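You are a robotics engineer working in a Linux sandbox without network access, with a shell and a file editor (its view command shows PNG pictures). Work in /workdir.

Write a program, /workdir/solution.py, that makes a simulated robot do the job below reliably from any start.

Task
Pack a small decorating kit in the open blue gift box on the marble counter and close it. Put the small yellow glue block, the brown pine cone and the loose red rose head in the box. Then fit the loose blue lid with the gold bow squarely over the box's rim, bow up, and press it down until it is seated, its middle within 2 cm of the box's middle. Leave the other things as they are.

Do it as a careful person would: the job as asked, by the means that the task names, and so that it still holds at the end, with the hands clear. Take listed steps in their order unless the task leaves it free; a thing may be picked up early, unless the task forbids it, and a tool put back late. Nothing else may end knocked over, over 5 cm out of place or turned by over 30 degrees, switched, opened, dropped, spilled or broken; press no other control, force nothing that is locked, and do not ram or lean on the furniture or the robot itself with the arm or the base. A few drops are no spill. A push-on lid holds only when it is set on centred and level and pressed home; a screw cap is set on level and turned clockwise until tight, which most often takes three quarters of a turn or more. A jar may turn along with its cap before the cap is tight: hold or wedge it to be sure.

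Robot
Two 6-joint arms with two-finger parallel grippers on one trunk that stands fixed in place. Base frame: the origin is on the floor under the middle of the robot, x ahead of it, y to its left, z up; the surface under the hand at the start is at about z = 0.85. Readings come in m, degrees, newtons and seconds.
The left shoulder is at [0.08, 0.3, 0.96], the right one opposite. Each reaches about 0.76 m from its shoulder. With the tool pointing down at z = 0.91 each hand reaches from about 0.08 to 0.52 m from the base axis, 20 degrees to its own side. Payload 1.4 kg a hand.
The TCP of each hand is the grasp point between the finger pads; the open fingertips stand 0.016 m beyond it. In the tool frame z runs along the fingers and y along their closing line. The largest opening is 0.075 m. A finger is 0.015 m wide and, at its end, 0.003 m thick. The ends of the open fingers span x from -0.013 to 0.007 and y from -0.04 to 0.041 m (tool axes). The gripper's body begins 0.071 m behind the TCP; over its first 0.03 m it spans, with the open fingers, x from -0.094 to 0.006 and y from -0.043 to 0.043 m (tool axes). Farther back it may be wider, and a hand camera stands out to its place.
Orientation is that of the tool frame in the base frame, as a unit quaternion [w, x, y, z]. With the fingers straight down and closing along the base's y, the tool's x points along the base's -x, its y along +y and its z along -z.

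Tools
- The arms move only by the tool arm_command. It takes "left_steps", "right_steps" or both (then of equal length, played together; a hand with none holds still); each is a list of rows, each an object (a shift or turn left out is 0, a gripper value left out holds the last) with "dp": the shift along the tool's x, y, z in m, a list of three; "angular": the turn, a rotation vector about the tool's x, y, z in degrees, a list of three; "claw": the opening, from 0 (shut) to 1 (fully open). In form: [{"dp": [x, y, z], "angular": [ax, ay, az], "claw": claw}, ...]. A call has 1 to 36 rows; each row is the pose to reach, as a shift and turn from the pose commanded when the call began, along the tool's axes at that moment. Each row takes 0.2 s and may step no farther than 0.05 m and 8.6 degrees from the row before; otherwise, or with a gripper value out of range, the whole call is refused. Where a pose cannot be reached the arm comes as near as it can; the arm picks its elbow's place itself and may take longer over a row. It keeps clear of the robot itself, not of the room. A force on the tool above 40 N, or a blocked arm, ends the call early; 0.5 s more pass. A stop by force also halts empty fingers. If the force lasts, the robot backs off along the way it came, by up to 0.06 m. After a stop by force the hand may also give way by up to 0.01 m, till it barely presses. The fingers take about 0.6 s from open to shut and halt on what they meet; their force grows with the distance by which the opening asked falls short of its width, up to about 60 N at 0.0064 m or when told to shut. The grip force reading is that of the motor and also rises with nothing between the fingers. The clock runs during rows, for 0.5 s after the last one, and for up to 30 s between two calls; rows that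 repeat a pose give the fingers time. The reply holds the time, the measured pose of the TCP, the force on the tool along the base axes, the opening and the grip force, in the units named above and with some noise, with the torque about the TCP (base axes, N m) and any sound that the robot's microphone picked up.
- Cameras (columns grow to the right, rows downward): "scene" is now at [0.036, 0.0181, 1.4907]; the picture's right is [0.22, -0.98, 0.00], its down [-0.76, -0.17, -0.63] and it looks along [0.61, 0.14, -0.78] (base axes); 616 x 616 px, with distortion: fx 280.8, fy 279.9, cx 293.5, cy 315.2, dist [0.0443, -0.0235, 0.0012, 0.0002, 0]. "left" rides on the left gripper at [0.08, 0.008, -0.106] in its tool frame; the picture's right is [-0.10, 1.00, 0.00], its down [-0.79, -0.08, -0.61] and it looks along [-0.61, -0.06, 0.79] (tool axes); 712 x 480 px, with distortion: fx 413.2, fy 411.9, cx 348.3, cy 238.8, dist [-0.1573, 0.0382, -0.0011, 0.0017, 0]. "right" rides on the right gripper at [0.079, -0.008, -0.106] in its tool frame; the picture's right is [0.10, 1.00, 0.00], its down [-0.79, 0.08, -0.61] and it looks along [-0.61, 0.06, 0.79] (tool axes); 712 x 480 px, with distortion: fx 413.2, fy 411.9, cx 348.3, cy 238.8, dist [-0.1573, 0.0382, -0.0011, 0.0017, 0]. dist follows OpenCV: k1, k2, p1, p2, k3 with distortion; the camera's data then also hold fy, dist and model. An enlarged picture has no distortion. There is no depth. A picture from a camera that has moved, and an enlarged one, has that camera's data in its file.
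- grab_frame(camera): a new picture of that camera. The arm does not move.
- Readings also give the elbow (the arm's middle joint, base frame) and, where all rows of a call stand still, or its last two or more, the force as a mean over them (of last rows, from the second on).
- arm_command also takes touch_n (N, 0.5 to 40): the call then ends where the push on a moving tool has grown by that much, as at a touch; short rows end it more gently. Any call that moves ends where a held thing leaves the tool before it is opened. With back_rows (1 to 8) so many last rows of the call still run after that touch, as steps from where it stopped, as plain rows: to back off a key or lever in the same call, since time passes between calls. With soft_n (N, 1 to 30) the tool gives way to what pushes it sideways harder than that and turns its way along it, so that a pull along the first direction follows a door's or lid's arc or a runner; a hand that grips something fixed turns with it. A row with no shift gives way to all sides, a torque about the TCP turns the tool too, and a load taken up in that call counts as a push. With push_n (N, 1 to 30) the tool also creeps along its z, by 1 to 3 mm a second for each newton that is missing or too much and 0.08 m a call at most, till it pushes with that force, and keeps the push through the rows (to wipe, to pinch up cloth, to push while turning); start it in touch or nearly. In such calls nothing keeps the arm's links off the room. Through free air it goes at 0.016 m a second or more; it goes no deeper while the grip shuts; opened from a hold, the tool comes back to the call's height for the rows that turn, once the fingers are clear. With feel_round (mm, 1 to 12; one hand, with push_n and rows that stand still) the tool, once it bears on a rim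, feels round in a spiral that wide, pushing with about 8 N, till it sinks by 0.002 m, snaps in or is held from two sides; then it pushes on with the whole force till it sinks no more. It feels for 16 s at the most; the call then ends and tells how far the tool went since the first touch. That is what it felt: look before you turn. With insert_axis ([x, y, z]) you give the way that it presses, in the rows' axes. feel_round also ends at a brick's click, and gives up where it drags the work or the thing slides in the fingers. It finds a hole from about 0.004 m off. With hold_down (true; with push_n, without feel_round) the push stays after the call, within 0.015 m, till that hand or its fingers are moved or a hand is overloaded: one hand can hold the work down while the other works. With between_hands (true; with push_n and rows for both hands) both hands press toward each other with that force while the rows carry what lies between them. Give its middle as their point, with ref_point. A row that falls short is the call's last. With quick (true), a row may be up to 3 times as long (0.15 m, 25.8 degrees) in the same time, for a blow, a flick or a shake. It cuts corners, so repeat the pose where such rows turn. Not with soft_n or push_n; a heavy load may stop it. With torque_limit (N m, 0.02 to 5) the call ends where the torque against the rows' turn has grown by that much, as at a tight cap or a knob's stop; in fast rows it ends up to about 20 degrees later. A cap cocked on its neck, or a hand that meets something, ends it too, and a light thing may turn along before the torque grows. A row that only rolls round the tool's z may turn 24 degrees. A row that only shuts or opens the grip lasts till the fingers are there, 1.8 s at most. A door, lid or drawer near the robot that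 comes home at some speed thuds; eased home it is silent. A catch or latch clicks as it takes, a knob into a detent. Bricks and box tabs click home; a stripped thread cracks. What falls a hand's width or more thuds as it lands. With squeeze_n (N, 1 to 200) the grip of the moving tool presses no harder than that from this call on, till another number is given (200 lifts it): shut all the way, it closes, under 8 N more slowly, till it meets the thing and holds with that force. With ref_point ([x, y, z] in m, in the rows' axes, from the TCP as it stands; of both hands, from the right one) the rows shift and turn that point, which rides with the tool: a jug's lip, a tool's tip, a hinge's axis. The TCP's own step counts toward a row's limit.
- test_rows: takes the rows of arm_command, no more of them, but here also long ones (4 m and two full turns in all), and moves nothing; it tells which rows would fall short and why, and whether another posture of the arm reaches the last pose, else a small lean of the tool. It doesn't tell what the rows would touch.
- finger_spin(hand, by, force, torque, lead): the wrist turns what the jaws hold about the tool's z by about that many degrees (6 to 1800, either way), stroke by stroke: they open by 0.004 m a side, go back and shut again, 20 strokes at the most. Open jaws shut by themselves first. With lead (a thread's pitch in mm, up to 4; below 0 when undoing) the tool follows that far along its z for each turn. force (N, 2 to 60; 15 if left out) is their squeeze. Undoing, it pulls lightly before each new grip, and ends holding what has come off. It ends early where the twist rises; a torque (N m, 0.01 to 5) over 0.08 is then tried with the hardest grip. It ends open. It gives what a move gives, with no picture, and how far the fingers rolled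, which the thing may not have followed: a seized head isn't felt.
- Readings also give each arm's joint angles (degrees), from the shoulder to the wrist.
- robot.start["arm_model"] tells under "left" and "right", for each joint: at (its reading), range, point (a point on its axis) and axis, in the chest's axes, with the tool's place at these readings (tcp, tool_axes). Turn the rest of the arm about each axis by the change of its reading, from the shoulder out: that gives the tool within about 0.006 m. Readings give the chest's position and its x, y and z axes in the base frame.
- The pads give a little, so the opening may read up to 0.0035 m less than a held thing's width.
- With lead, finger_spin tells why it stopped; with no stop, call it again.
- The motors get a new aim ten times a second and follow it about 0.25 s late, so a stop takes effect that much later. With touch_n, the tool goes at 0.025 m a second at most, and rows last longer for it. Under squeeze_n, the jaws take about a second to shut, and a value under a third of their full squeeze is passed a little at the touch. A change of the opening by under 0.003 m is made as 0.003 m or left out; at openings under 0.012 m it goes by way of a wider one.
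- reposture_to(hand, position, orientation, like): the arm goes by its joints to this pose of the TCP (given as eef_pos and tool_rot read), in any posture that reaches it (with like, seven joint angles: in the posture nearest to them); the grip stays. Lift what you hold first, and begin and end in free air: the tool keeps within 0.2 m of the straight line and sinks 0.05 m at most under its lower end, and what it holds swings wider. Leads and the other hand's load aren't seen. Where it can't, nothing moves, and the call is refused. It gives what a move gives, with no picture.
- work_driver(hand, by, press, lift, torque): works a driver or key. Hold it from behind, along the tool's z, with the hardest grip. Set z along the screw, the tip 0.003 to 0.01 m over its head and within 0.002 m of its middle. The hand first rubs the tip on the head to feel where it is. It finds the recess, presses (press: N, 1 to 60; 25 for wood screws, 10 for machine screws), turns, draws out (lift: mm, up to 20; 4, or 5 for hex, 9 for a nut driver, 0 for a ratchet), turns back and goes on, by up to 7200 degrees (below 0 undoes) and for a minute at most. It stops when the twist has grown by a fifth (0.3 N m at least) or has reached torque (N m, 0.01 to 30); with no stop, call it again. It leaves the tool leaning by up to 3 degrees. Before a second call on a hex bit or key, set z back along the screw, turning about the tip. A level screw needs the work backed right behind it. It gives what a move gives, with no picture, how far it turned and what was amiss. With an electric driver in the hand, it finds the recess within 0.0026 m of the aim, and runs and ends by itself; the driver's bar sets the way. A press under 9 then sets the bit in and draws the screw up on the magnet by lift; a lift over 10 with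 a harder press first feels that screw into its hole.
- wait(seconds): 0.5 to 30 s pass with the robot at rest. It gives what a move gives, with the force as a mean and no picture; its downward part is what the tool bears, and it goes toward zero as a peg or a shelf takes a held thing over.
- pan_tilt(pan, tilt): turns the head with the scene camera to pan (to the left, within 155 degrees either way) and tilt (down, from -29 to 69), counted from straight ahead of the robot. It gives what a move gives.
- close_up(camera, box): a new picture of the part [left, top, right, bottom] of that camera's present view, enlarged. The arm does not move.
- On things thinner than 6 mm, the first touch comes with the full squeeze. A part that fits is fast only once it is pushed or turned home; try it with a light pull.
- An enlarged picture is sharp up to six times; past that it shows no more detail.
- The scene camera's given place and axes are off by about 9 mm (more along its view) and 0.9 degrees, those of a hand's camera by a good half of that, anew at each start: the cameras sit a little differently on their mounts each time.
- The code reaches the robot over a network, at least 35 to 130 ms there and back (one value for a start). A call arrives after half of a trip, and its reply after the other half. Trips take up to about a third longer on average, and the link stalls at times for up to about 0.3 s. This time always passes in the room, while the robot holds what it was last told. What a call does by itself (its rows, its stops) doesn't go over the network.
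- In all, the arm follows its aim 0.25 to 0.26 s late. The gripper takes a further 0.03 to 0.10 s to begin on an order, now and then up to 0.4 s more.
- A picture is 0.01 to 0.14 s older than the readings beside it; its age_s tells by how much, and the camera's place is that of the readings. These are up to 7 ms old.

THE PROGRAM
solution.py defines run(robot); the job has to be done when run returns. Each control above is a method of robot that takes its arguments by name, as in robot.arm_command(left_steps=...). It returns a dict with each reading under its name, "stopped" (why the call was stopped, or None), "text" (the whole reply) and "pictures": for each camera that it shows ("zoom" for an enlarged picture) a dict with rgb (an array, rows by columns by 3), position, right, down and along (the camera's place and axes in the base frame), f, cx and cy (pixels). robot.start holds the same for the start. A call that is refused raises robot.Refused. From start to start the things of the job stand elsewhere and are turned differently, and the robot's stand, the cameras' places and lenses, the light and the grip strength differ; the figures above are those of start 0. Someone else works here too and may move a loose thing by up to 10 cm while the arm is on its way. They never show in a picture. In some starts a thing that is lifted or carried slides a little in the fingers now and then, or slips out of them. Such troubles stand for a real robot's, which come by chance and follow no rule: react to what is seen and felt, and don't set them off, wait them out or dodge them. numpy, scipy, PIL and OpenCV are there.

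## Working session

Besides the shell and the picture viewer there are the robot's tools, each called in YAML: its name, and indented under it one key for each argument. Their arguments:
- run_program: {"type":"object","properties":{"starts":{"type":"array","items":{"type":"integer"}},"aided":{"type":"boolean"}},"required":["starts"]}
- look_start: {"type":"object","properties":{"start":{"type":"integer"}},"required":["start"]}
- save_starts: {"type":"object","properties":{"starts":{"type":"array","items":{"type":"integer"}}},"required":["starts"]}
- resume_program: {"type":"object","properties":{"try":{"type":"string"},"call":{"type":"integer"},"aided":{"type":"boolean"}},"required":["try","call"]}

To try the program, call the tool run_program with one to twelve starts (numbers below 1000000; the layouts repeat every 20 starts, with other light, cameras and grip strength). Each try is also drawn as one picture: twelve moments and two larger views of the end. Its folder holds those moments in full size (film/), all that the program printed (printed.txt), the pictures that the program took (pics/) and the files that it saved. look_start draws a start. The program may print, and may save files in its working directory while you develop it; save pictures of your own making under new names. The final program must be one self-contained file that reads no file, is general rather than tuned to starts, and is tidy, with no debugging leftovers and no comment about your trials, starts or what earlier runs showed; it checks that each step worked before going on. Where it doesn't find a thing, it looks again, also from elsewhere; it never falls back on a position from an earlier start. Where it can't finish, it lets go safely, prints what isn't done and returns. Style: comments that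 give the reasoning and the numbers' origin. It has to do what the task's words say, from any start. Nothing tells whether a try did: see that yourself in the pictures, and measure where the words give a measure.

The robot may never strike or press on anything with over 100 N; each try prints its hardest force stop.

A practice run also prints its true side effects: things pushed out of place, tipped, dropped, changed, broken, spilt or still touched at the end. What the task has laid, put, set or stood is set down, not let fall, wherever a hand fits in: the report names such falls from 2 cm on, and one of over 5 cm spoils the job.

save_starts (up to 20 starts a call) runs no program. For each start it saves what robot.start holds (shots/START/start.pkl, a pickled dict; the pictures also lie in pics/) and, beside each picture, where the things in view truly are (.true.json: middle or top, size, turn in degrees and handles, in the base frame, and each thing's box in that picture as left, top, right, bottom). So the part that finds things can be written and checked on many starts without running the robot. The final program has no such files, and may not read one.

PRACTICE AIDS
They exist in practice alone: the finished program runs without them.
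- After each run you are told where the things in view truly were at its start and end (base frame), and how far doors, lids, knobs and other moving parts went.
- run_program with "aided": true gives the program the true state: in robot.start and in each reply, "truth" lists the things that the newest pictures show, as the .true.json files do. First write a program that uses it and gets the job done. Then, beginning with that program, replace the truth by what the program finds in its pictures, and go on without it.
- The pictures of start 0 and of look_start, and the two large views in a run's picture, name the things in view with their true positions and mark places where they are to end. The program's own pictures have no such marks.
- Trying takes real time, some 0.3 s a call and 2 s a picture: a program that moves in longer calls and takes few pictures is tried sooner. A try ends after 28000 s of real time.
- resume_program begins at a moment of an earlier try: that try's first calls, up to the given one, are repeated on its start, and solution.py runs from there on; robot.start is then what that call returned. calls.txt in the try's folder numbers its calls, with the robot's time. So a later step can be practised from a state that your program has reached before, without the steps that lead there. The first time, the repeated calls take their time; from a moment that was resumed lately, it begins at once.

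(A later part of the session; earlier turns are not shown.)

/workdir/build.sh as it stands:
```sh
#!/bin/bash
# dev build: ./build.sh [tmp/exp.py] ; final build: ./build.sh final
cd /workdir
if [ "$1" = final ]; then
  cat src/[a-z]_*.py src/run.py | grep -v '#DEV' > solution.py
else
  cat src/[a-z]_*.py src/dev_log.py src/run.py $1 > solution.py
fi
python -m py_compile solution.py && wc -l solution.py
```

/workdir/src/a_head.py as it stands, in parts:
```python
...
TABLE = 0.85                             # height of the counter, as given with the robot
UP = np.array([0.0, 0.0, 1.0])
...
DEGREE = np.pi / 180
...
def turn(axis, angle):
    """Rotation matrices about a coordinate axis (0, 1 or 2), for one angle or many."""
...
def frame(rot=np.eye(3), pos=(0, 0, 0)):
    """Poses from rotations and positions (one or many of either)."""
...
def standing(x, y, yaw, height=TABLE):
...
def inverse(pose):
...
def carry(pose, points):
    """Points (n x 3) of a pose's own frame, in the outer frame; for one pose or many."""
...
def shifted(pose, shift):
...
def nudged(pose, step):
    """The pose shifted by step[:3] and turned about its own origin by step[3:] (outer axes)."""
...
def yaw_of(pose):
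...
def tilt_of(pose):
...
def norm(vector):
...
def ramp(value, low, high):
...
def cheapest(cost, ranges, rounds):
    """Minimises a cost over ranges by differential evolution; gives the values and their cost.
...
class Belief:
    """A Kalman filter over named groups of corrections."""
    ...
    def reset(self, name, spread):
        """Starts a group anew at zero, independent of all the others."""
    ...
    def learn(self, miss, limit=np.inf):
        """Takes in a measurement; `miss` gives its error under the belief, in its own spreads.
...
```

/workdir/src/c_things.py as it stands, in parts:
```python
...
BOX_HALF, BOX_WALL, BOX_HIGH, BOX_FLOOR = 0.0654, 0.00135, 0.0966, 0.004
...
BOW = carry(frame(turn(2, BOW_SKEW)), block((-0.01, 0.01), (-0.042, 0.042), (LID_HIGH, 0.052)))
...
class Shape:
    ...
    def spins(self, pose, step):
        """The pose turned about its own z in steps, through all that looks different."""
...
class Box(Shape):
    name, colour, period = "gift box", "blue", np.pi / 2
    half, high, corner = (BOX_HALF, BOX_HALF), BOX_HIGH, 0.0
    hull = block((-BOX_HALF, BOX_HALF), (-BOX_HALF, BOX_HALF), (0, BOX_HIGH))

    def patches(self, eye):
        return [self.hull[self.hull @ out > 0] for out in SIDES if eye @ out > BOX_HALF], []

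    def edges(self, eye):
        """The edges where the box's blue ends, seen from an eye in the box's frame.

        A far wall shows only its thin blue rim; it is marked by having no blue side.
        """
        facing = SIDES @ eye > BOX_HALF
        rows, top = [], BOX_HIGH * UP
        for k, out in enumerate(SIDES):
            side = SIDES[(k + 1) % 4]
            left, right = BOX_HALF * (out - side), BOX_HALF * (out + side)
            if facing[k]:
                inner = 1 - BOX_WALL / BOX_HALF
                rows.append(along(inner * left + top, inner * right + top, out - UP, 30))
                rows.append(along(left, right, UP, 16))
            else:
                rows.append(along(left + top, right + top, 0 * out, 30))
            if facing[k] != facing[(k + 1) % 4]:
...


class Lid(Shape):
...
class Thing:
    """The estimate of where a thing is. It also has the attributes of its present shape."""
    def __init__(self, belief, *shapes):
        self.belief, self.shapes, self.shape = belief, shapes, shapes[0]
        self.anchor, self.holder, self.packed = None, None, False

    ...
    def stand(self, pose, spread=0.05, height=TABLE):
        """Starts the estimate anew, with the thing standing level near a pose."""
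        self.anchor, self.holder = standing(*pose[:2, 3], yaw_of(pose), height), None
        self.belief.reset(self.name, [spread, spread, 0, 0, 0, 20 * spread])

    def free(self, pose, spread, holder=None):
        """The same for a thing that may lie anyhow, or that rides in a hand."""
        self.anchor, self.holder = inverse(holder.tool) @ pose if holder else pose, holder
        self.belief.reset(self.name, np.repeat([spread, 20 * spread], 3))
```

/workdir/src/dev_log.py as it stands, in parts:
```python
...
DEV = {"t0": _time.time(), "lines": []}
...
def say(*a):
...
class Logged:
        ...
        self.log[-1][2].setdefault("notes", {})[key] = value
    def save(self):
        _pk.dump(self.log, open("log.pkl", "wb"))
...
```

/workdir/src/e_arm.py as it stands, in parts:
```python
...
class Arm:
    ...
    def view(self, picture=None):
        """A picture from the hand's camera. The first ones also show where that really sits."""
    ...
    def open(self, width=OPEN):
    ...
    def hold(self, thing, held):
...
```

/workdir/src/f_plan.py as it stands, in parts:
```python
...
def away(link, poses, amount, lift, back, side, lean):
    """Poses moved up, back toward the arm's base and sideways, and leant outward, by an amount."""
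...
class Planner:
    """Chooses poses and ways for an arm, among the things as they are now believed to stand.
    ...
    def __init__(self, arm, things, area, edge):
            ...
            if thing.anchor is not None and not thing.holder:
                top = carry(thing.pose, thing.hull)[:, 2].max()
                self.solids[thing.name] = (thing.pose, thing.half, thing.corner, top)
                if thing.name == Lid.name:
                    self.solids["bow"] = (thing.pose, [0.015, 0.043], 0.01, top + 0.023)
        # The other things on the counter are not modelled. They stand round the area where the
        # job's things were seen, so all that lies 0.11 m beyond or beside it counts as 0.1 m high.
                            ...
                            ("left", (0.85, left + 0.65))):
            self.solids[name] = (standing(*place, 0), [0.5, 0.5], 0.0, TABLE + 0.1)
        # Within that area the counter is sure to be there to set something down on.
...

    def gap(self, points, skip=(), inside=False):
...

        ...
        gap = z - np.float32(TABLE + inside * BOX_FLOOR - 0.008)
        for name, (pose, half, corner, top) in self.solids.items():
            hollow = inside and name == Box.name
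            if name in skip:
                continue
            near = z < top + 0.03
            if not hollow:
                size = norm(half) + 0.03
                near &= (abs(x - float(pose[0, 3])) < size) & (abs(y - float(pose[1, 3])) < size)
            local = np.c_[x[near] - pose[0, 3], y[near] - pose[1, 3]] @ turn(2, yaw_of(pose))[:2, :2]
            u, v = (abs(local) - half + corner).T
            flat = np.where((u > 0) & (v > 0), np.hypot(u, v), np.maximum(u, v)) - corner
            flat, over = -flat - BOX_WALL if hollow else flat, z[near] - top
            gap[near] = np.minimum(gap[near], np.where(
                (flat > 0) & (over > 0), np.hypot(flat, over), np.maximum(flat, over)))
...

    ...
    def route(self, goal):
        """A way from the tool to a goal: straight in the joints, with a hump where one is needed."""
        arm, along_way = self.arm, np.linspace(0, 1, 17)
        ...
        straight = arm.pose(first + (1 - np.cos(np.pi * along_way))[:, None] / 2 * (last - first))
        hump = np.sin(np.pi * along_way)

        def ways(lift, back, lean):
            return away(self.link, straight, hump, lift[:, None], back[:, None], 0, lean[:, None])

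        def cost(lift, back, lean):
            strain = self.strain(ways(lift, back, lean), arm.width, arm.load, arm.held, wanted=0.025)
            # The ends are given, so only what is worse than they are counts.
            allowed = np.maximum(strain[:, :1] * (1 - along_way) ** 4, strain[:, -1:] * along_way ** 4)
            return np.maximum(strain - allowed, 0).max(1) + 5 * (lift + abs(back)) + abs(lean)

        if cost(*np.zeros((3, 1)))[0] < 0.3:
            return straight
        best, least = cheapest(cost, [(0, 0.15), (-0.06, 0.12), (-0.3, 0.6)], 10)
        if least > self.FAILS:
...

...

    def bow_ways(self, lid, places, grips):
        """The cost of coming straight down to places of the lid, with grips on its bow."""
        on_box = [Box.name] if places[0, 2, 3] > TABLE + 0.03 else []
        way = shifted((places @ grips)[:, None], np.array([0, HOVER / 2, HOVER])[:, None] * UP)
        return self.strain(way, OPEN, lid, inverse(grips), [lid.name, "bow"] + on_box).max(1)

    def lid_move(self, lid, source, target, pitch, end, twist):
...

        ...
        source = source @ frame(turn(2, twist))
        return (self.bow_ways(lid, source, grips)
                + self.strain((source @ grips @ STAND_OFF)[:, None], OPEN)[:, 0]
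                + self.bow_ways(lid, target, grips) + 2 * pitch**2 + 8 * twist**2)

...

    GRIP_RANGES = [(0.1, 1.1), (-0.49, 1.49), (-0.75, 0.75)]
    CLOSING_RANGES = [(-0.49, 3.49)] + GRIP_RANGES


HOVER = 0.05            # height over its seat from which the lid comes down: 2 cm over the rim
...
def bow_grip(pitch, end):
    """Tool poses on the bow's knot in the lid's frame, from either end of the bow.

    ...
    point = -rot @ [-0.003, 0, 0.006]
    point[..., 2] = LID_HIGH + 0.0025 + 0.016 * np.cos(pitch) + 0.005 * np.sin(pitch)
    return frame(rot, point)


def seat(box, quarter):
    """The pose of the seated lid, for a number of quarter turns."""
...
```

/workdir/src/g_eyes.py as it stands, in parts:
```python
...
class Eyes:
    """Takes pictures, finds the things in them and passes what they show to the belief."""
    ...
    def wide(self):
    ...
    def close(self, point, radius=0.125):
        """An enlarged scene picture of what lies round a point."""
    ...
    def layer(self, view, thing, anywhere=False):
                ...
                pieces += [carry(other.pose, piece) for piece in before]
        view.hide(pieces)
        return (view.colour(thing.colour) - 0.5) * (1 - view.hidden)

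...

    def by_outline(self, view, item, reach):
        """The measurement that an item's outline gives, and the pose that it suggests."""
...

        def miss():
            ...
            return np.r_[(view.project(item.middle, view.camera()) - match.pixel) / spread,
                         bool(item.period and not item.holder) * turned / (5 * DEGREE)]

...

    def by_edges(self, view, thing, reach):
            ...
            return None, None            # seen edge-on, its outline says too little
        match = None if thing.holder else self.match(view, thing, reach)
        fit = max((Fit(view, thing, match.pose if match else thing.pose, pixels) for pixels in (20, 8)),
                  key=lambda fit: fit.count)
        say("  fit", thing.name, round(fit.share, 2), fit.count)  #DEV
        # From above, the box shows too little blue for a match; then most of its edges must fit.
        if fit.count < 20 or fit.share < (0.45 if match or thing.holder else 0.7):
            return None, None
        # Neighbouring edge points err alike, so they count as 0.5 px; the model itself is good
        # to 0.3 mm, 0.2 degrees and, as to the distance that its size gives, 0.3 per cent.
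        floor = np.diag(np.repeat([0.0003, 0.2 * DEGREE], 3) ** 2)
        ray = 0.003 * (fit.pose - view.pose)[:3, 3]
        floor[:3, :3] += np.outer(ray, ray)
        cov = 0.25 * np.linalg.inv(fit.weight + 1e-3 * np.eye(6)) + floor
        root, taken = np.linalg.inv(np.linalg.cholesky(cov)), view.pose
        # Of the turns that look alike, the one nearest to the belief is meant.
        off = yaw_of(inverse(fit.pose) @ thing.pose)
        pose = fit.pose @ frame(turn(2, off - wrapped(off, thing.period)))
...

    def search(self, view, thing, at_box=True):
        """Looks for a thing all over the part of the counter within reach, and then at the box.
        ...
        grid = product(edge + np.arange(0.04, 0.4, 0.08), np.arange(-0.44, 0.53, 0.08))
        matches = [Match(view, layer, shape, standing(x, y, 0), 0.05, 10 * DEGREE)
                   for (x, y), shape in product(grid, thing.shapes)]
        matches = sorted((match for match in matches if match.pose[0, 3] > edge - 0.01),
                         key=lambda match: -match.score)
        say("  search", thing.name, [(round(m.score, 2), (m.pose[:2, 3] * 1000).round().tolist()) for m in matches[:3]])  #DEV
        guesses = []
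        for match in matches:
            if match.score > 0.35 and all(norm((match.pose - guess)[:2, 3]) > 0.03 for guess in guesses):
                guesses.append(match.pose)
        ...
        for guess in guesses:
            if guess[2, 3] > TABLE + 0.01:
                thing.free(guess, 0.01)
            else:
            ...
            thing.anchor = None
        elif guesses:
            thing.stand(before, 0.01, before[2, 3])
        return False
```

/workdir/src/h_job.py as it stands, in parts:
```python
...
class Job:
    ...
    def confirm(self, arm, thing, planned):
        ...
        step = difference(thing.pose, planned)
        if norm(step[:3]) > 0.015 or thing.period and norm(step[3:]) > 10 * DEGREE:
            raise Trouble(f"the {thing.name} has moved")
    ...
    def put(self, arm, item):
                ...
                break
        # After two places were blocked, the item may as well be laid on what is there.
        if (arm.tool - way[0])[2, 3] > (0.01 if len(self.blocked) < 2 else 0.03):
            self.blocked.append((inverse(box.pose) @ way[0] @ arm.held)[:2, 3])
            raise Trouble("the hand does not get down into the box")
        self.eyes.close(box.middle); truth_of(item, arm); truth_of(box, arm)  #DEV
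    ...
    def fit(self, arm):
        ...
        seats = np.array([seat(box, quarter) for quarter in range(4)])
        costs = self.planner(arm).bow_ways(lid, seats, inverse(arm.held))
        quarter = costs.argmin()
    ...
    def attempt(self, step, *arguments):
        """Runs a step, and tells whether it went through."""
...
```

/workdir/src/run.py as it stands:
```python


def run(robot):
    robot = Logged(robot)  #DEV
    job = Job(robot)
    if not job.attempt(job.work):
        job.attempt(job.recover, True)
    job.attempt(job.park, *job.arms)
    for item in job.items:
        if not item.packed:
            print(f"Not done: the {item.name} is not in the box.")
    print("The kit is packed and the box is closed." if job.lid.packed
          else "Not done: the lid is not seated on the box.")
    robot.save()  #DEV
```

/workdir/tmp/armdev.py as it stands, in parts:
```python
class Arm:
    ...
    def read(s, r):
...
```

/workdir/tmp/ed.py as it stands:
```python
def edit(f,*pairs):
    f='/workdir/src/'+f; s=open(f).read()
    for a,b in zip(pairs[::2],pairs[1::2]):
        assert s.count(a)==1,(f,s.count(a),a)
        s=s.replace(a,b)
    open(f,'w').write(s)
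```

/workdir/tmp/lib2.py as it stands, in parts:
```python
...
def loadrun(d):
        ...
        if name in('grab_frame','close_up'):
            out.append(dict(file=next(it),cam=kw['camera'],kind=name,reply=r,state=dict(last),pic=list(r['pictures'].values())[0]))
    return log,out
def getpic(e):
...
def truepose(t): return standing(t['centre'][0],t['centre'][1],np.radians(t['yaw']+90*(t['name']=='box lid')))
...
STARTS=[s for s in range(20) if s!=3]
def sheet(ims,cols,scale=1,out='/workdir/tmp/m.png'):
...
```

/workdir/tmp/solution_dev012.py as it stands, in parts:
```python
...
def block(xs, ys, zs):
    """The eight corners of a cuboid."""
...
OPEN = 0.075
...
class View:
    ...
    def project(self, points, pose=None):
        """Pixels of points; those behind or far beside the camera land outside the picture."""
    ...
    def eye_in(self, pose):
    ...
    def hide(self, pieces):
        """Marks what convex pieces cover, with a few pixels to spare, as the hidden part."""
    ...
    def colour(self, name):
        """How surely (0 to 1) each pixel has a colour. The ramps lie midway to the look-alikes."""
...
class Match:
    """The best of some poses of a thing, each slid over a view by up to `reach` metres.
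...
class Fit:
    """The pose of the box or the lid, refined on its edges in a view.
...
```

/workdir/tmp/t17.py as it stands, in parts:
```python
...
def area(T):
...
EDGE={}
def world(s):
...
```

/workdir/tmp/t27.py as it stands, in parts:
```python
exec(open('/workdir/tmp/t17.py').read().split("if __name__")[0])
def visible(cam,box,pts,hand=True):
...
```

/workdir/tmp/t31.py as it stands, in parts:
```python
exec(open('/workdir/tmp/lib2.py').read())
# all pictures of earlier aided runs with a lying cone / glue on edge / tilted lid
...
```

View /workdir/tmp/m1.png

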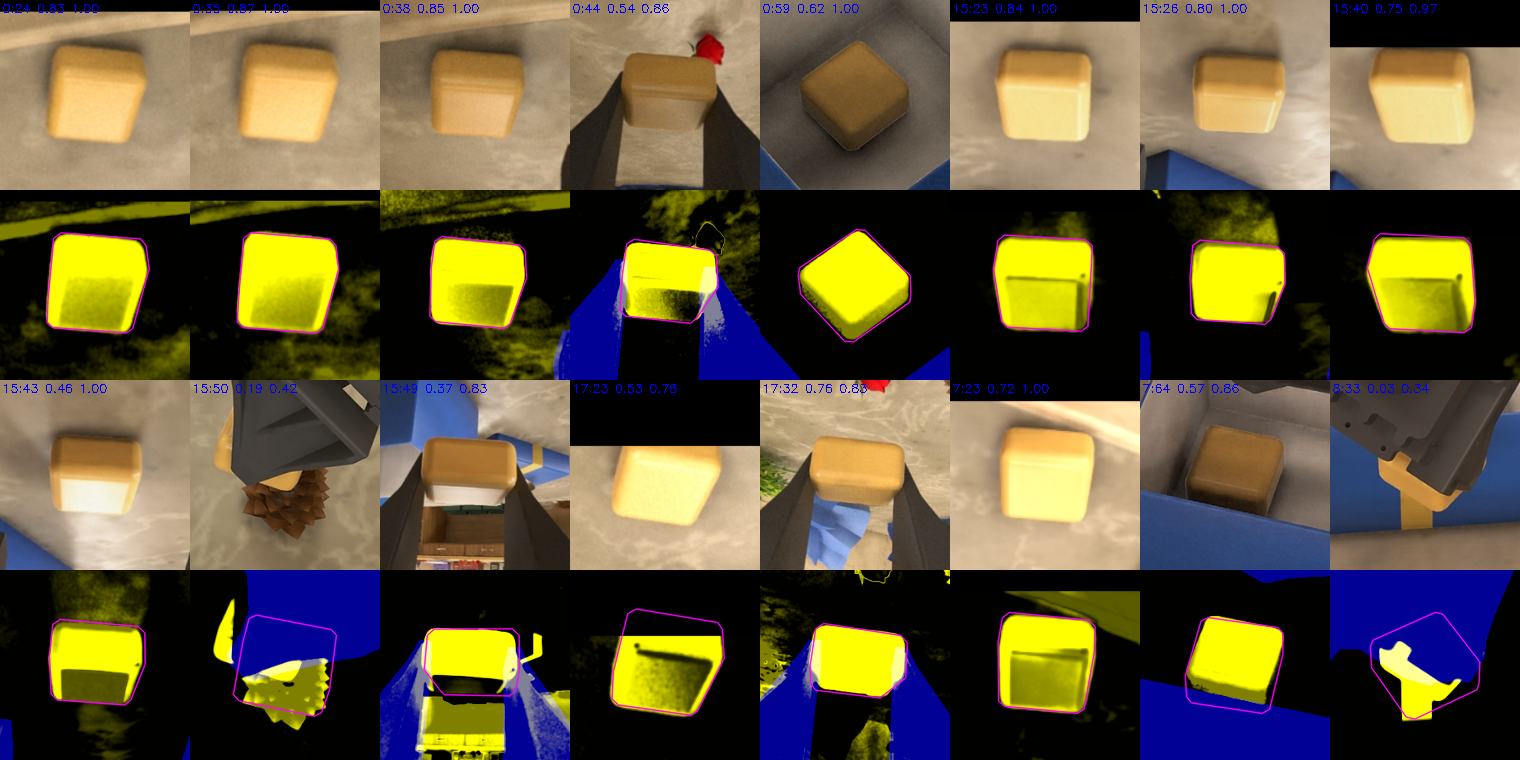

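```bash
cd /workdir && cp -r src old/src3 && python - <<'EOF'
exec(open('/workdir/tmp/ed.py').read())
s=open('src/g_eyes.py').read()
a=s.index('        view.hide(pieces)\n'); b=s.index('    def by_outline')
s=s[:a]+'''        if not thing.edges and not thing.holder:       # the slats under the counter are brown too
            near = self.edge - np.array([0.005, 0.2])
            pieces += [block(near, (y, y + 0.1), [TABLE]) for y in np.arange(-0.6, 0.6, 0.1)]
        view.hide(pieces)
        return view.colour(thing.colour) * (1 - view.hidden)

    def match(self, view, thing, reach):
        """The best match of any way in which a thing may lie; None if it is too poor."""
        layer, matches = self.layer(view, thing), []
        ways = [(thing.shape, 0.015)] if thing.holder else product(thing.shapes, (0.015, reach))
        for shape, width in ways:
            # The outline changes with the place, so the wide search is followed by a narrow one.
            match = Match(view, layer, shape, shape.spins(thing.pose, 10 * DEGREE), width)
            match = Match(view, layer, shape, shape.spins(match.pose, 4 * DEGREE), 0.01)
            say("  match", thing.name, type(shape).__name__, width, round(match.score, 2), round(match.seen, 2), (match.pose - thing.pose)[:2, 3] * 1000)  #DEV
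            # A part of the outline is enough to bear out the belief, but not to overturn it.
            new = shape is not thing.shape or norm((match.pose - thing.pose)[:2, 3]) > 0.03
            if match.seen > (0.7 if new else 0.4) and match.score > 0.45 * match.seen:
                matches.append(match)
        # From some sides two ways of lying look alike, so a new one has to be clearly better.
        return max(matches, key=lambda m: m.score + 0.1 * (m.shape is thing.shape), default=None)

    def sight(self, view, thing, reach=0.11):
        """Looks for a thing within `reach` of where it should be, and learns from it if it is there."""
        before = thing.pose
        measure = self.by_edges if thing.edges else self.by_outline
        miss, pose = measure(view, thing, reach)
        if not miss:
            return False
        if not self.belief.learn(miss, 6):
            # Too far off to be an error of the cameras: the thing has been moved, or has slid.
            say("  MOVED", thing.name, (pose[:3, 3] - before[:3, 3]) * 1000, miss())  #DEV
            resting = not thing.holder and before[2, 3] < TABLE + 0.006
            if resting:
                thing.stand(pose, height=before[2, 3])
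            if not (resting and self.belief.learn(miss, 10)):
                if thing is self.box:
                    thing.stand(before, 0.01)
                    return False
                thing.free(pose if thing.edges else before, 0.01, thing.holder)
                self.belief.learn(miss)
            for item in self.things[2:]:
                if thing is self.box and item.packed:       # the box takes its contents along
                    item.stand(thing.pose @ inverse(before) @ item.pose, 0.01, TABLE + BOX_FLOOR)
        say("  saw", thing.name, thing.pose[:3, 3] * 1000, round(np.degrees(yaw_of(thing.pose)), 1), "moved", (thing.pose - before)[:3, 3] * 1000, "miss", miss())  #DEV
        return True

'''+s[b:]
a=s.index('        match = None if thing.holder else self.match'); b=s.index('        # Neighbouring edge points')
s=s[:a]+'''        match = None if thing.holder else self.match(view, thing, reach)
        starts = [thing.pose] + ([match.pose] if match else [])
        fit = max((Fit(view, thing, start, pixels) for start in starts for pixels in (20, 8)),
                  key=lambda fit: fit.count)
        # A fit may cling to a wrong edge, so a poor one is tried again from poses round it.
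        for _ in range(2):
            if 0.2 < fit.share < 0.7:
                steps = np.diag(np.repeat([0.008, 8 * DEGREE], 3))
                fit = max([fit] + [Fit(view, thing, start)
                                   for start in nudged(fit.pose, np.r_[steps, -steps])],
                          key=lambda fit: fit.count)
        say("  fit", thing.name, round(fit.share, 2), fit.count)  #DEV
        # From above, the box shows too little blue for a match; then most of its edges must fit.
        if fit.count < 20 or fit.share < (0.5 if match or thing.holder else 0.65):
            return None, None
'''+s[b:]
open('src/g_eyes.py','w').write(s)
edit('g_eyes.py','''        cov = 0.25 * np.linalg.inv(fit.weight + 1e-3 * np.eye(6)) + floor
''','''        weights, axes = np.linalg.eigh(fit.weight)
        cov = 0.25 * axes / weights.clip(1) @ axes.T + floor
''',
'turned / (5 * DEGREE)]','turned / (8 * DEGREE)]',
'''        matches = [Match(view, layer, shape, standing(x, y, 0), 0.05, 10 * DEGREE)
                   for (x, y), shape in product(grid, thing.shapes)]
        matches = sorted((match for match in matches if match.pose[0, 3] > edge - 0.01),
                         key=lambda match: -match.score)
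''','''        matches = [Match(view, layer, shape, shape.spins(standing(x, y, 0), 10 * DEGREE), 0.05)
                   for (x, y), shape in product(grid, thing.shapes)]
        if at_box and thing.edges and thing is not self.box and self.box.anchor is not None:
            matches += [Match(view, layer, thing.shape, poses, 0.05)
                        for poses in thing.leanings(self.box.pose)]
        matches.sort(key=lambda match: -match.score)
''',
'''            if match.score > 0.35 and all(''','''            if match.score > 0.25 and all(''',
'''            if guess[2, 3] > TABLE + 0.01:
''','''            if guess[2, 3] > TABLE + 0.006:
''',
'''        elif guesses:
            thing.stand(before, 0.01, before[2, 3])
''','''        elif guesses:
            thing.stand(before, 0.01, before[2, 3])
''')
edit('c_things.py','''    def edges(self, eye):
        """The same as for the box;''','''    def leanings(self, box):
        """For each side round the box, the poses in which the lid may lean on it from there."""
        for side in np.arange(12) * np.pi / 6:
            poses = np.concatenate([self.spins(frame(turn(2, side) @ turn(1, tilt)), 15 * DEGREE)
                                    for tilt in np.arange(15, 70, 12) * DEGREE])
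            lowest = carry(poses, self.hull)[..., 2].min(1)
            yield shifted(poses, box[:3, 3] + 0.11 * turn(2, side)[:, 0] - lowest[:, None] * UP)

    def edges(self, eye):
        """The same as for the box;''')
edit('f_plan.py','''                top = carry(thing.pose, thing.hull)[:, 2].max()
                self.solids[thing.name] = (thing.pose, thing.half, thing.corner, top)
                if thing.name == Lid.name:
                    self.solids["bow"] = (thing.pose, [0.015, 0.043], 0.01, top + 0.023)
''','''                self.solids[thing.name] = (thing.pose, thing.half, thing.corner, thing.high)
                if thing.name == Lid.name:
                    self.solids["bow"] = (thing.pose, [0.015, 0.043], 0.01, BOW[:, 2].max())
''',
'[0.5, 0.5], 0.0, TABLE + 0.1)','[0.5, 0.5], 0.0, 0.1)',
'''        for name, (pose, half, corner, top) in self.solids.items():
            hollow = inside and name == Box.name
            if name in skip:
                continue
            near = z < top + 0.03
            if not hollow:
                size = norm(half) + 0.03
                near &= (abs(x - float(pose[0, 3])) < size) & (abs(y - float(pose[1, 3])) < size)
            local = np.c_[x[near] - pose[0, 3], y[near] - pose[1, 3]] @ turn(2, yaw_of(pose))[:2, :2]
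            u, v = (abs(local) - half + corner).T
            flat = np.where((u > 0) & (v > 0), np.hypot(u, v), np.maximum(u, v)) - corner
            flat, over = -flat - BOX_WALL if hollow else flat, z[near] - top
''','''        for name, (pose, half, corner, high) in self.solids.items():
            hollow = inside and name == Box.name
            if name in skip:
                continue
            near = z < float(pose[2, 3] + abs(pose[2, :3]) @ np.r_[half, high]) + 0.03
            if not hollow:
                size = norm(half) + 0.03
                near &= (abs(x - float(pose[0, 3])) < size) & (abs(y - float(pose[1, 3])) < size)
            local = carry(inverse(pose), np.c_[x[near], y[near], z[near]])
            u, v = (abs(local[:, :2]) - half + corner).T
            flat = np.where((u > 0) & (v > 0), np.hypot(u, v), np.maximum(u, v)) - corner
            flat, over = -flat - BOX_WALL if hollow else flat, local[:, 2] - high
''',
'''        """A way from the tool to a goal: straight in the joints, with a hump where one is needed."""''',
'''        """A way from the tool to a goal: straight in the joints, and no higher than it has to be."""''',
'''        hump = np.sin(np.pi * along_way)

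        def ways(lift, back, lean):
            return away(self.link, straight, hump, lift[:, None], back[:, None], 0, lean[:, None])

        def cost(lift, back, lean):
            strain = self.strain(ways(lift, back, lean), arm.width, arm.load, arm.held, wanted=0.025)
''','''        hump, heights = np.sin(np.pi * along_way), straight[:, 2, 3] - straight[:, 2, 3].min()

        def ways(level, back, lean):
            lift = np.maximum(level[:, None] - heights, 0) * ramp(hump, 0, 0.55)
            way = away(self.link, straight, hump, 0, back[:, None], 0, lean[:, None])
            return shifted(way, lift[..., None] * UP)

        def cost(level, back, lean):
            strain = self.strain(ways(level, back, lean), arm.width, arm.load, arm.held, wanted=0.025)
''',
'''            return np.maximum(strain - allowed, 0).max(1) + 5 * (lift + abs(back)) + abs(lean)
''','''            return (np.maximum(strain - allowed, 0).max(1) + 5 * (level + abs(back)) + abs(lean)
                    + 20 * bool(arm.load) * np.maximum(level - heights.max(), 0))
''',
'''[(0, 0.15), (-0.06, 0.12), (-0.3, 0.6)], 10)''','''[(0, heights.max() + 0.15), (-0.06, 0.12), (-0.3, 0.6)], 12)''',
'''    def bow_ways(self, lid, places, grips):
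        """The cost of coming straight down to places of the lid, with grips on its bow."""
        on_box = [Box.name] if places[0, 2, 3] > TABLE + 0.03 else []
        way = shifted((places @ grips)[:, None], np.array([0, HOVER / 2, HOVER])[:, None] * UP)
        return self.strain(way, OPEN, lid, inverse(grips), [lid.name, "bow"] + on_box).max(1)
''','''    def bow_ways(self, places, grips, load=None):
        """The cost of coming straight down to places of the lid, with grips on its bow."""
        on_box = [Box.name] if places[0, 2, 3] > TABLE + 0.06 else []
        way = shifted((places @ grips)[:, None], np.array([0, HOVER / 2, HOVER])[:, None] * UP)
        return self.strain(way, OPEN, load, inverse(grips), [Lid.name, "bow"] + on_box).max(1)
''',
'''        return (self.bow_ways(lid, source, grips)
''','''        return (self.bow_ways(source, grips)
''','''self.bow_ways(lid, target, grips) + 2''','''self.bow_ways(target, grips, lid) + 2''',
'GRIP_RANGES = [(0.1, 1.1),','GRIP_RANGES = [(-0.2, 1.1),',
'+ 0.005 * np.sin(pitch)','+ 0.005 * abs(np.sin(pitch))')
edit('h_job.py','bow_ways(lid, seats, inverse(arm.held))','bow_ways(seats, inverse(arm.held), lid)',
'norm(step[3:]) > 10 * DEGREE','norm(step[3:]) > 15 * DEGREE',
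'''        # After two places were blocked, the item may as well be laid on what is there.
        if (arm.tool - way[0])[2, 3] > (0.01 if len(self.blocked) < 2 else 0.03):
''','''        # After two places were blocked, the item may as well be laid on what is there.
        height = carry(item.pose, item.hull)[:, 2].min() - TABLE - BOX_FLOOR
        if (arm.tool - way[0])[2, 3] > 0.01 and height > (0.017 if len(self.blocked) < 2 else 0.04):
''')
edit('run.py','''    if not job.attempt(job.work):
''','''    DEV["log"].guard(job)  #DEV
    if not job.attempt(job.work):
''')
edit('dev_log.py','''    def save(self):''','''    def guard(self, job):
        work = job.work
        def guarded():
            try: work()
            finally: self.save()
        job.work = guarded
    def save(self):''')
EOF
./build.sh; sed -n '/def search/,$p' src/g_eyes.py
```

```text
1892 solution.py
    def search(self, view, thing, at_box=True):
        """Looks for a thing all over the part of the counter within reach, and then at the box.

        If it is not found, the belief about it stays.
        """
        layer = self.layer(view, thing, anywhere=True)
        edge = self.edge
        grid = product(edge + np.arange(0.04, 0.4, 0.08), np.arange(-0.44, 0.53, 0.08))
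        matches = [Match(view, layer, shape, shape.spins(standing(x, y, 0), 10 * DEGREE), 0.05)
                   for (x, y), shape in product(grid, thing.shapes)]
        if at_box and thing.edges and thing is not self.box and self.box.anchor is not None:
            matches += [Match(view, layer, thing.shape, poses, 0.05)
                        for poses in thing.leanings(self.box.pose)]
        matches.sort(key=lambda match: -match.score)
        say("  search", thing.name, [(round(m.score, 2), (m.pose[:2, 3] * 1000).round().tolist()) for m in matches[:3]])  #DEV
        guesses = []
        for match in matches:
            if match.score > 0.25 and all(norm((match.pose - guess)[:2, 3]) > 0.03 for guess in guesses):
                guesses.append(match.pose)
        del guesses[3:]
        if at_box and thing is not self.box and self.box.anchor is not None:
            guesses.append(shifted(self.box.pose, thing.on_box * UP))
        before = None if thing.anchor is None else thing.pose
        for guess in guesses:
            if guess[2, 3] > TABLE + 0.006:
                thing.free(guess, 0.01)
            else:
                thing.stand(guess, height=guess[2, 3])
            near = self.close(thing.middle) if view is self.whole else view
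            if self.sight(near, thing, 0.06) and (at_box or not self.at_box(thing)):
                return True
        if guesses and before is None:
            thing.anchor = None
        elif guesses:
            thing.stand(before, 0.01, before[2, 3])
        return False
```

```bash
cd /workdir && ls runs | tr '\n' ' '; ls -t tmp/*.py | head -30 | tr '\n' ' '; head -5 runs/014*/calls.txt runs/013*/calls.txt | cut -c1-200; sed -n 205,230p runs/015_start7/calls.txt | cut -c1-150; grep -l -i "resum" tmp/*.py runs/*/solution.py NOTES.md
```

```text
002_start0 003_start0 003_start10 003_start17 004_start0 005_start1 006_start1 007_start1 008_start1 008_start4 009_start1 009_start4 010_start1 011_start1 011_start7 012_start0 012_start11 012_start14 012_start15 012_start17 012_start2 012_start7 012_start8 013_start15 014_start15 015_start0 015_start15 015_start17 015_start4 015_start7 015_start8 tmp/t35.py tmp/t30.py tmp/t34.py tmp/t33.py tmp/lib2.py tmp/t32.py tmp/t31.py tmp/cs.py tmp/replay.py tmp/t17.py tmp/ed.py tmp/t29.py tmp/t28.py tmp/t27.py tmp/show.py tmp/solution_dev012.py tmp/t26.py tmp/t25.py tmp/t24.py tmp/t23.py tmp/t22.py tmp/t21.py tmp/full.py tmp/t20.py tmp/exp4.py tmp/t19.py tmp/exp3.py tmp/t18.py tmp/t16.py tmp/lib.py ==> runs/014_start15/calls.txt <==
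1 2.5 s arm_command
2 2.6 s grab_frame
3 5.8 s arm_command
4 8.3 s arm_command
5 8.4 s grab_frame

==> runs/013_start15/calls.txt <==
1 2.5 s arm_command
2 2.6 s grab_frame
3 5.8 s arm_command
4 8.3 s arm_command
5 8.4 s grab_frame
205 426.7 s arm_command
206 429.6 s arm_command
207 430.8 s arm_command
208 432.8 s arm_command
209 433.0 s grab_frame
210 433.1 s close_up
211 437.5 s arm_command
212 438.8 s arm_command
213 439.8 s arm_command
214 441.3 s arm_command
215 441.4 s close_up
216 447.4 s arm_command
217 447.5 s close_up
218 447.8 s grab_frame
219 448.9 s close_up
220 449.2 s close_up
221 454.5 s arm_command
222 454.6 s grab_frame
223 461.0 s arm_command
224 466.4 s arm_command
225 466.5 s grab_frame
226 472.2 s arm_command
227 477.1 s arm_command
```

```bash
cd /workdir && cat > tmp/t36.py <<'EOF'
exec(open('/workdir/tmp/lib2.py').read())
log,pics=loadrun('runs/015_start7'); idx=[k for k,l in enumerate(log) if l[0] in('grab_frame','close_up')]
P=lambda n:getpic(pics[idx.index(n)])
class R:
    def grab_frame(s,camera): return {'pictures':{'scene':P(218)}}
    def close_up(s,camera,box): return {'pictures':{'zoom':P(219)}}
b=Belief(); th=[Thing(b,Box()),Thing(b,Lid())]; e=Eyes(R(),b,[],th)
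T={t['name']:t for t in log[218][2]['truth']}; print(T['box lid'],T['gift box'])
th[0].stand(truepose(T['gift box']),.01); v=e.wide(); print(e.sight(e.close(th[0].middle),th[0]))
t=time.time(); print(e.search(v,th[1]),time.time()-t, th[1].middle, np.degrees(tilt_of(th[1].pose)))
z=e.close(th[1].middle); im=P(219)['rgb'].copy()
for p in z.project(carry(th[1].pose,th[1].edges(z.eye_in(th[1].pose))[:,:3])): cv2.circle(im,tuple(np.int32(p)),1,(255,0,255),-1)
sheet([im],1)
EOF
python tmp/t36.py
```

```text
{'name': 'box lid', 'centre': [0.444, 0.122, 0.927], 'size': [0.139, 0.139, 0.052], 'yaw': -5.0, 'tilt': 37, 'foot_top_z': [0.848, 1.006]} {'name': 'gift box', 'centre': [0.513, 0.003, 0.898], 'size': [0.131, 0.131, 0.097], 'yaw': -15.0, 'tilt': 0, 'foot_top_z': [0.85, 0.947]}
  match gift box Box 0.015 0.2 0.63 [22.8  31.13]
  match gift box Box 0.11 0.47 1.0 [-42.81 118.75]
  fit gift box 0.41 28
False
  search lid [(0.54, [439.0, 102.0]), (0.43, [446.0, 111.0]), (0.35, [476.0, 133.0])]
  match lid Lid 0.015 0.61 1.0 [5.17 0.53]
  match lid Lid 0.06 0.61 1.0 [5.17 0.53]
  fit lid 0.88 133
  saw lid [443.09 104.51 906.8 ] 73.6 moved [ 4.28  2.19 -5.05] miss [-0.15 -0.01  0.03 -0.   -0.01 -0.  ]
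True 3.510542869567871 [0.44 0.11 0.92] 35.81428816361032
```

View /workdir/tmp/m.png

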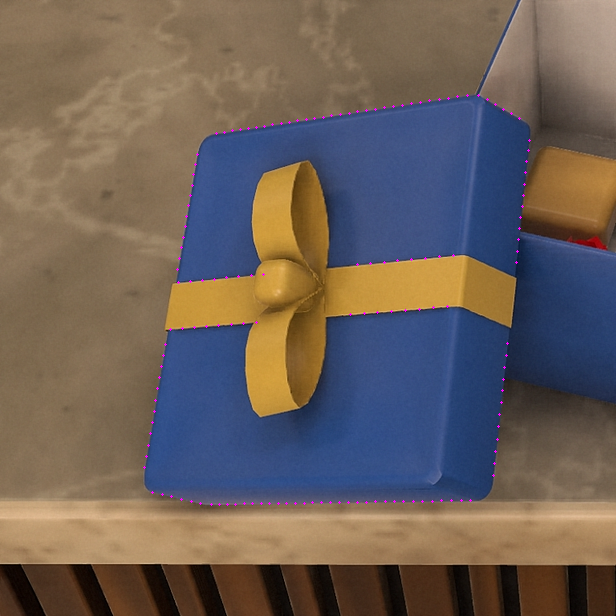

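```bash
cd /workdir && python - <<'EOF'
exec(open('/workdir/tmp/ed.py').read())
edit('g_eyes.py','''        # From above, the box shows too little blue for a match; then most of its edges must fit.
        if fit.count < 20 or fit.share < (0.5 if match or thing.holder else 0.65):
            return None, None
''','''        # Half of the edges bear out a belief. More must fit elsewhere: box and lid are much alike.
        known = thing.sure and norm((fit.pose - thing.pose)[:3, 3]) < 0.025
        if fit.count < (20 if known else 50) or fit.share < (0.5 if known else 0.6):
            return None, None
''',
'''        say("  saw", thing.name''','''        thing.sure = True
        say("  saw", thing.name''')
edit('c_things.py','self.anchor, self.holder, self.packed = None, None, False','self.anchor, self.holder, self.sure, self.packed = None, None, False, False',
'''        self.belief.reset(self.name, [spread, spread, 0, 0, 0, 20 * spread])
''','''        self.belief.reset(self.name, [spread, spread, 0, 0, 0, 20 * spread])
        self.sure = spread < 0.01
''','''        self.belief.reset(self.name, np.repeat([spread, 20 * spread], 3))''','''        self.belief.reset(self.name, np.repeat([spread, 20 * spread], 3))
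        self.sure = spread < 0.01''')
EOF
cat tmp/t17.py | head -40
```

```text
exec(open('/workdir/tmp/lib2.py').read())
class Fake:
    def __init__(s,n): s.start=pickle.load(open(f'/workdir/shots/{n}/start.pkl','rb'))
def area(T):
    p=[t.middle[:2] for t in T]; return np.min(p,0),np.max(p,0)
def edge_of(s): return round(truth(s)['fern bunch']['centre'][0]-.13,2) if 0 else EDGE[s]
EDGE={}
def world(s):
    b=Belief(); r=Fake(s); tr=truth(s); T=[Thing(b,Box()),Thing(b,Lid()),Thing(b,Glue(),GlueOnEdge()),Thing(b,Cone(),LyingCone()),Thing(b,Rose())]
    for t in T: t.stand(truepose(tr[t.name]))
    EDGE[s]=toldview(r.start['pictures']['scene']).front_edge()
    return Arm(r,'left',b),Arm(r,'right',b),T
if __name__=='__main__':
  for s in [int(a) for a in sys.argv[1:]] or STARTS:
    L,R,T=world(s); box=T[0]; A=area(T); out=[]
    for it in T[2:]:
        P=Planner(R,T,A,EDGE[s]); c,ct,way,w=P.pick(it,box)
        R.read=way[0]; it.free(it.pose,.001,R); R.load=it; R.width=it.width
        P=Planner(R,T,A,EDGE[s]); up=P.way_out(); w2,c2=P.drop(it,box,[]); v=P.last; held=R.held
        st=P.strain(w2,it.width+.008,it,held,[it.name],True,.008).max()
        out.append('%s %.1f/%.1f x%3.0f>%3.0f drop %.1f st %.1f f%.0f'%(it.name[:4],ct,c,1000*(it.middle[0]-EDGE[s]),1000*((up[-1]@held)[0,3]-EDGE[s]),c2,st,v[5]*1000))
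        it.stand(w2[0]@held,height=TABLE+BOX_FLOOR); R.load=None; it.packed=True
    pts=carry(box.pose,[(x,y,.02) for x,y in product(np.linspace(-.045,.045,7),repeat=2)]); pts=pts[~past_walls(np.array([.04,0,1.49]),box,pts)]; n=[len(pts)]
    for arm in (R,L,R):
        if len(pts): pts=pts[~in_sight(Planner(arm,T,A,EDGE[s]).peek(box,pts)@arm.mount,box,pts)]; n.append(len(pts))
    print('%2d e%.3f'%(s,EDGE[s]),' | '.join(out),n,flush=True)
```

```bash
cd /workdir && cat > tmp/t37.py <<'EOF'
src=open('/workdir/tmp/t17.py').read(); exec(src[:src.index("if __name__")])
for s in [int(a) for a in sys.argv[1:]] or STARTS:
    L,R,T=world(s); box,lid=T[:2]; A=area(T)
    for t in T[2:]: t.anchor=None
    best=min(((*cheapest(partial(Planner(a,T,A,EDGE[s]).closing,lid,box,lid.pose[None]),Planner.CLOSING_RANGES,25),a) for a in (L,R)),key=lambda p:p[1])
    v,c,a=best; g=bow_grip(v[1],v[2]); a.read=shifted(lid.pose@frame(turn(2,v[3]))@g,HOVER*UP); a.width=.017; a.hold(lid,inverse(g))
    try:
        w=Planner(a,T,A,EDGE[s]).route(shifted(seat(box,v[0]),HOVER*UP)@g)@inverse(g)
        print(s,a.side,round(c,1),'pitch %.0f'%np.degrees(v[1]),np.int32((w[::2,2,3]-TABLE)*1000),'tilt',np.degrees(tilt_of(w).max()).round())
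    except Trouble as e: print(s,c,e)
EOF
python tmp/t37.py & python tmp/t17.py 0 15 17 > tmp/o3.txt; wait; cat tmp/o3.txt
```

```text
0 left 0.4 pitch 21 [ 50 100 121 121 121 121 121 120 120] tilt 1.0
1 left 1.4 pitch 37 [ 50 100 122 122 122 122 122 121 120] tilt 8.0
2 left 1.1 pitch 35 [ 50  99 120 120 120 120 120 119 121] tilt 2.0
4 left 1.7 pitch 25 [ 50  97 117 117 117 117 117 118 121] tilt 4.0
5 left 1.4 pitch 44 [ 49 100 122 122 122 122 122 120 120] tilt 8.0
6 left 0.2 pitch 19 [ 49 100 121 121 121 121 121 120 121] tilt 3.0
7 left 5.4 pitch 40 [ 49 101 123 123 123 123 123 121 121] tilt 2.0
8 left 2.3 pitch 61 [ 49 101 122 122 122 122 122 121 121] tilt 5.0
9 left 2.3 pitch 62 [ 50 108 137 138 139 138 137 129 120] tilt 25.0
10 left 2.0 pitch 39 [ 50 101 123 123 123 123 123 121 121] tilt 2.0
11 left 0.5 pitch 17 [ 49 106 130 131 131 131 131 126 121] tilt 13.0
12 left 1.3 pitch 40 [ 49 104 126 127 127 127 127 124 121] tilt 9.0
13 left 1.2 pitch 34 [ 50 100 121 121 121 121 121 120 121] tilt 0.0
14 right 1.5 pitch 49 [ 50  98 118 118 118 118 118 119 120] tilt 3.0
15 right 66.6 pitch 63 [288 281 263 235 202 170 143 126 121] tilt 35.0
16 left 1.1 pitch 42 [ 50  99 120 120 120 120 120 119 121] tilt 2.0
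17 right 30.3 pitch 63 [224 220 208 191 171 151 135 124 121] tilt 22.0
18 left 1.1 pitch 39 [ 49  98 118 118 118 118 118 119 121] tilt 0.0
19 left 1.7 pitch 52 [ 50  99 120 120 120 120 120 119 121] tilt 2.0
 0 e0.344 glue 0.2/3.2 x 34>103 drop 3.0 st 0.0 f0 | pine 0.2/2.3 x189>156 drop 2.1 st 0.1 f0 | rose 0.2/0.7 x231>206 drop 0.6 st 0.3 f1 [19, 0]
15 e0.416 glue 1.0/5.2 x 59>108 drop 4.3 st 0.2 f4 | pine 0.4/8.1 x165>165 drop 7.8 st 1.8 f12 | rose 0.8/8.2 x 33>106 drop 7.3 st 4.5 f10 [28, 0]
17 e0.430 glue 1.2/6.8 x 74>109 drop 5.6 st 0.7 f6 | pine 0.5/10.6 x222>217 drop 9.9 st 4.6 f12 | rose 1.3/11.9 x187>187 drop 9.4 st 6.3 f10 [28, 0]
```

```bash
cd /workdir && ./build.sh
```

```text
1896 solution.py
```

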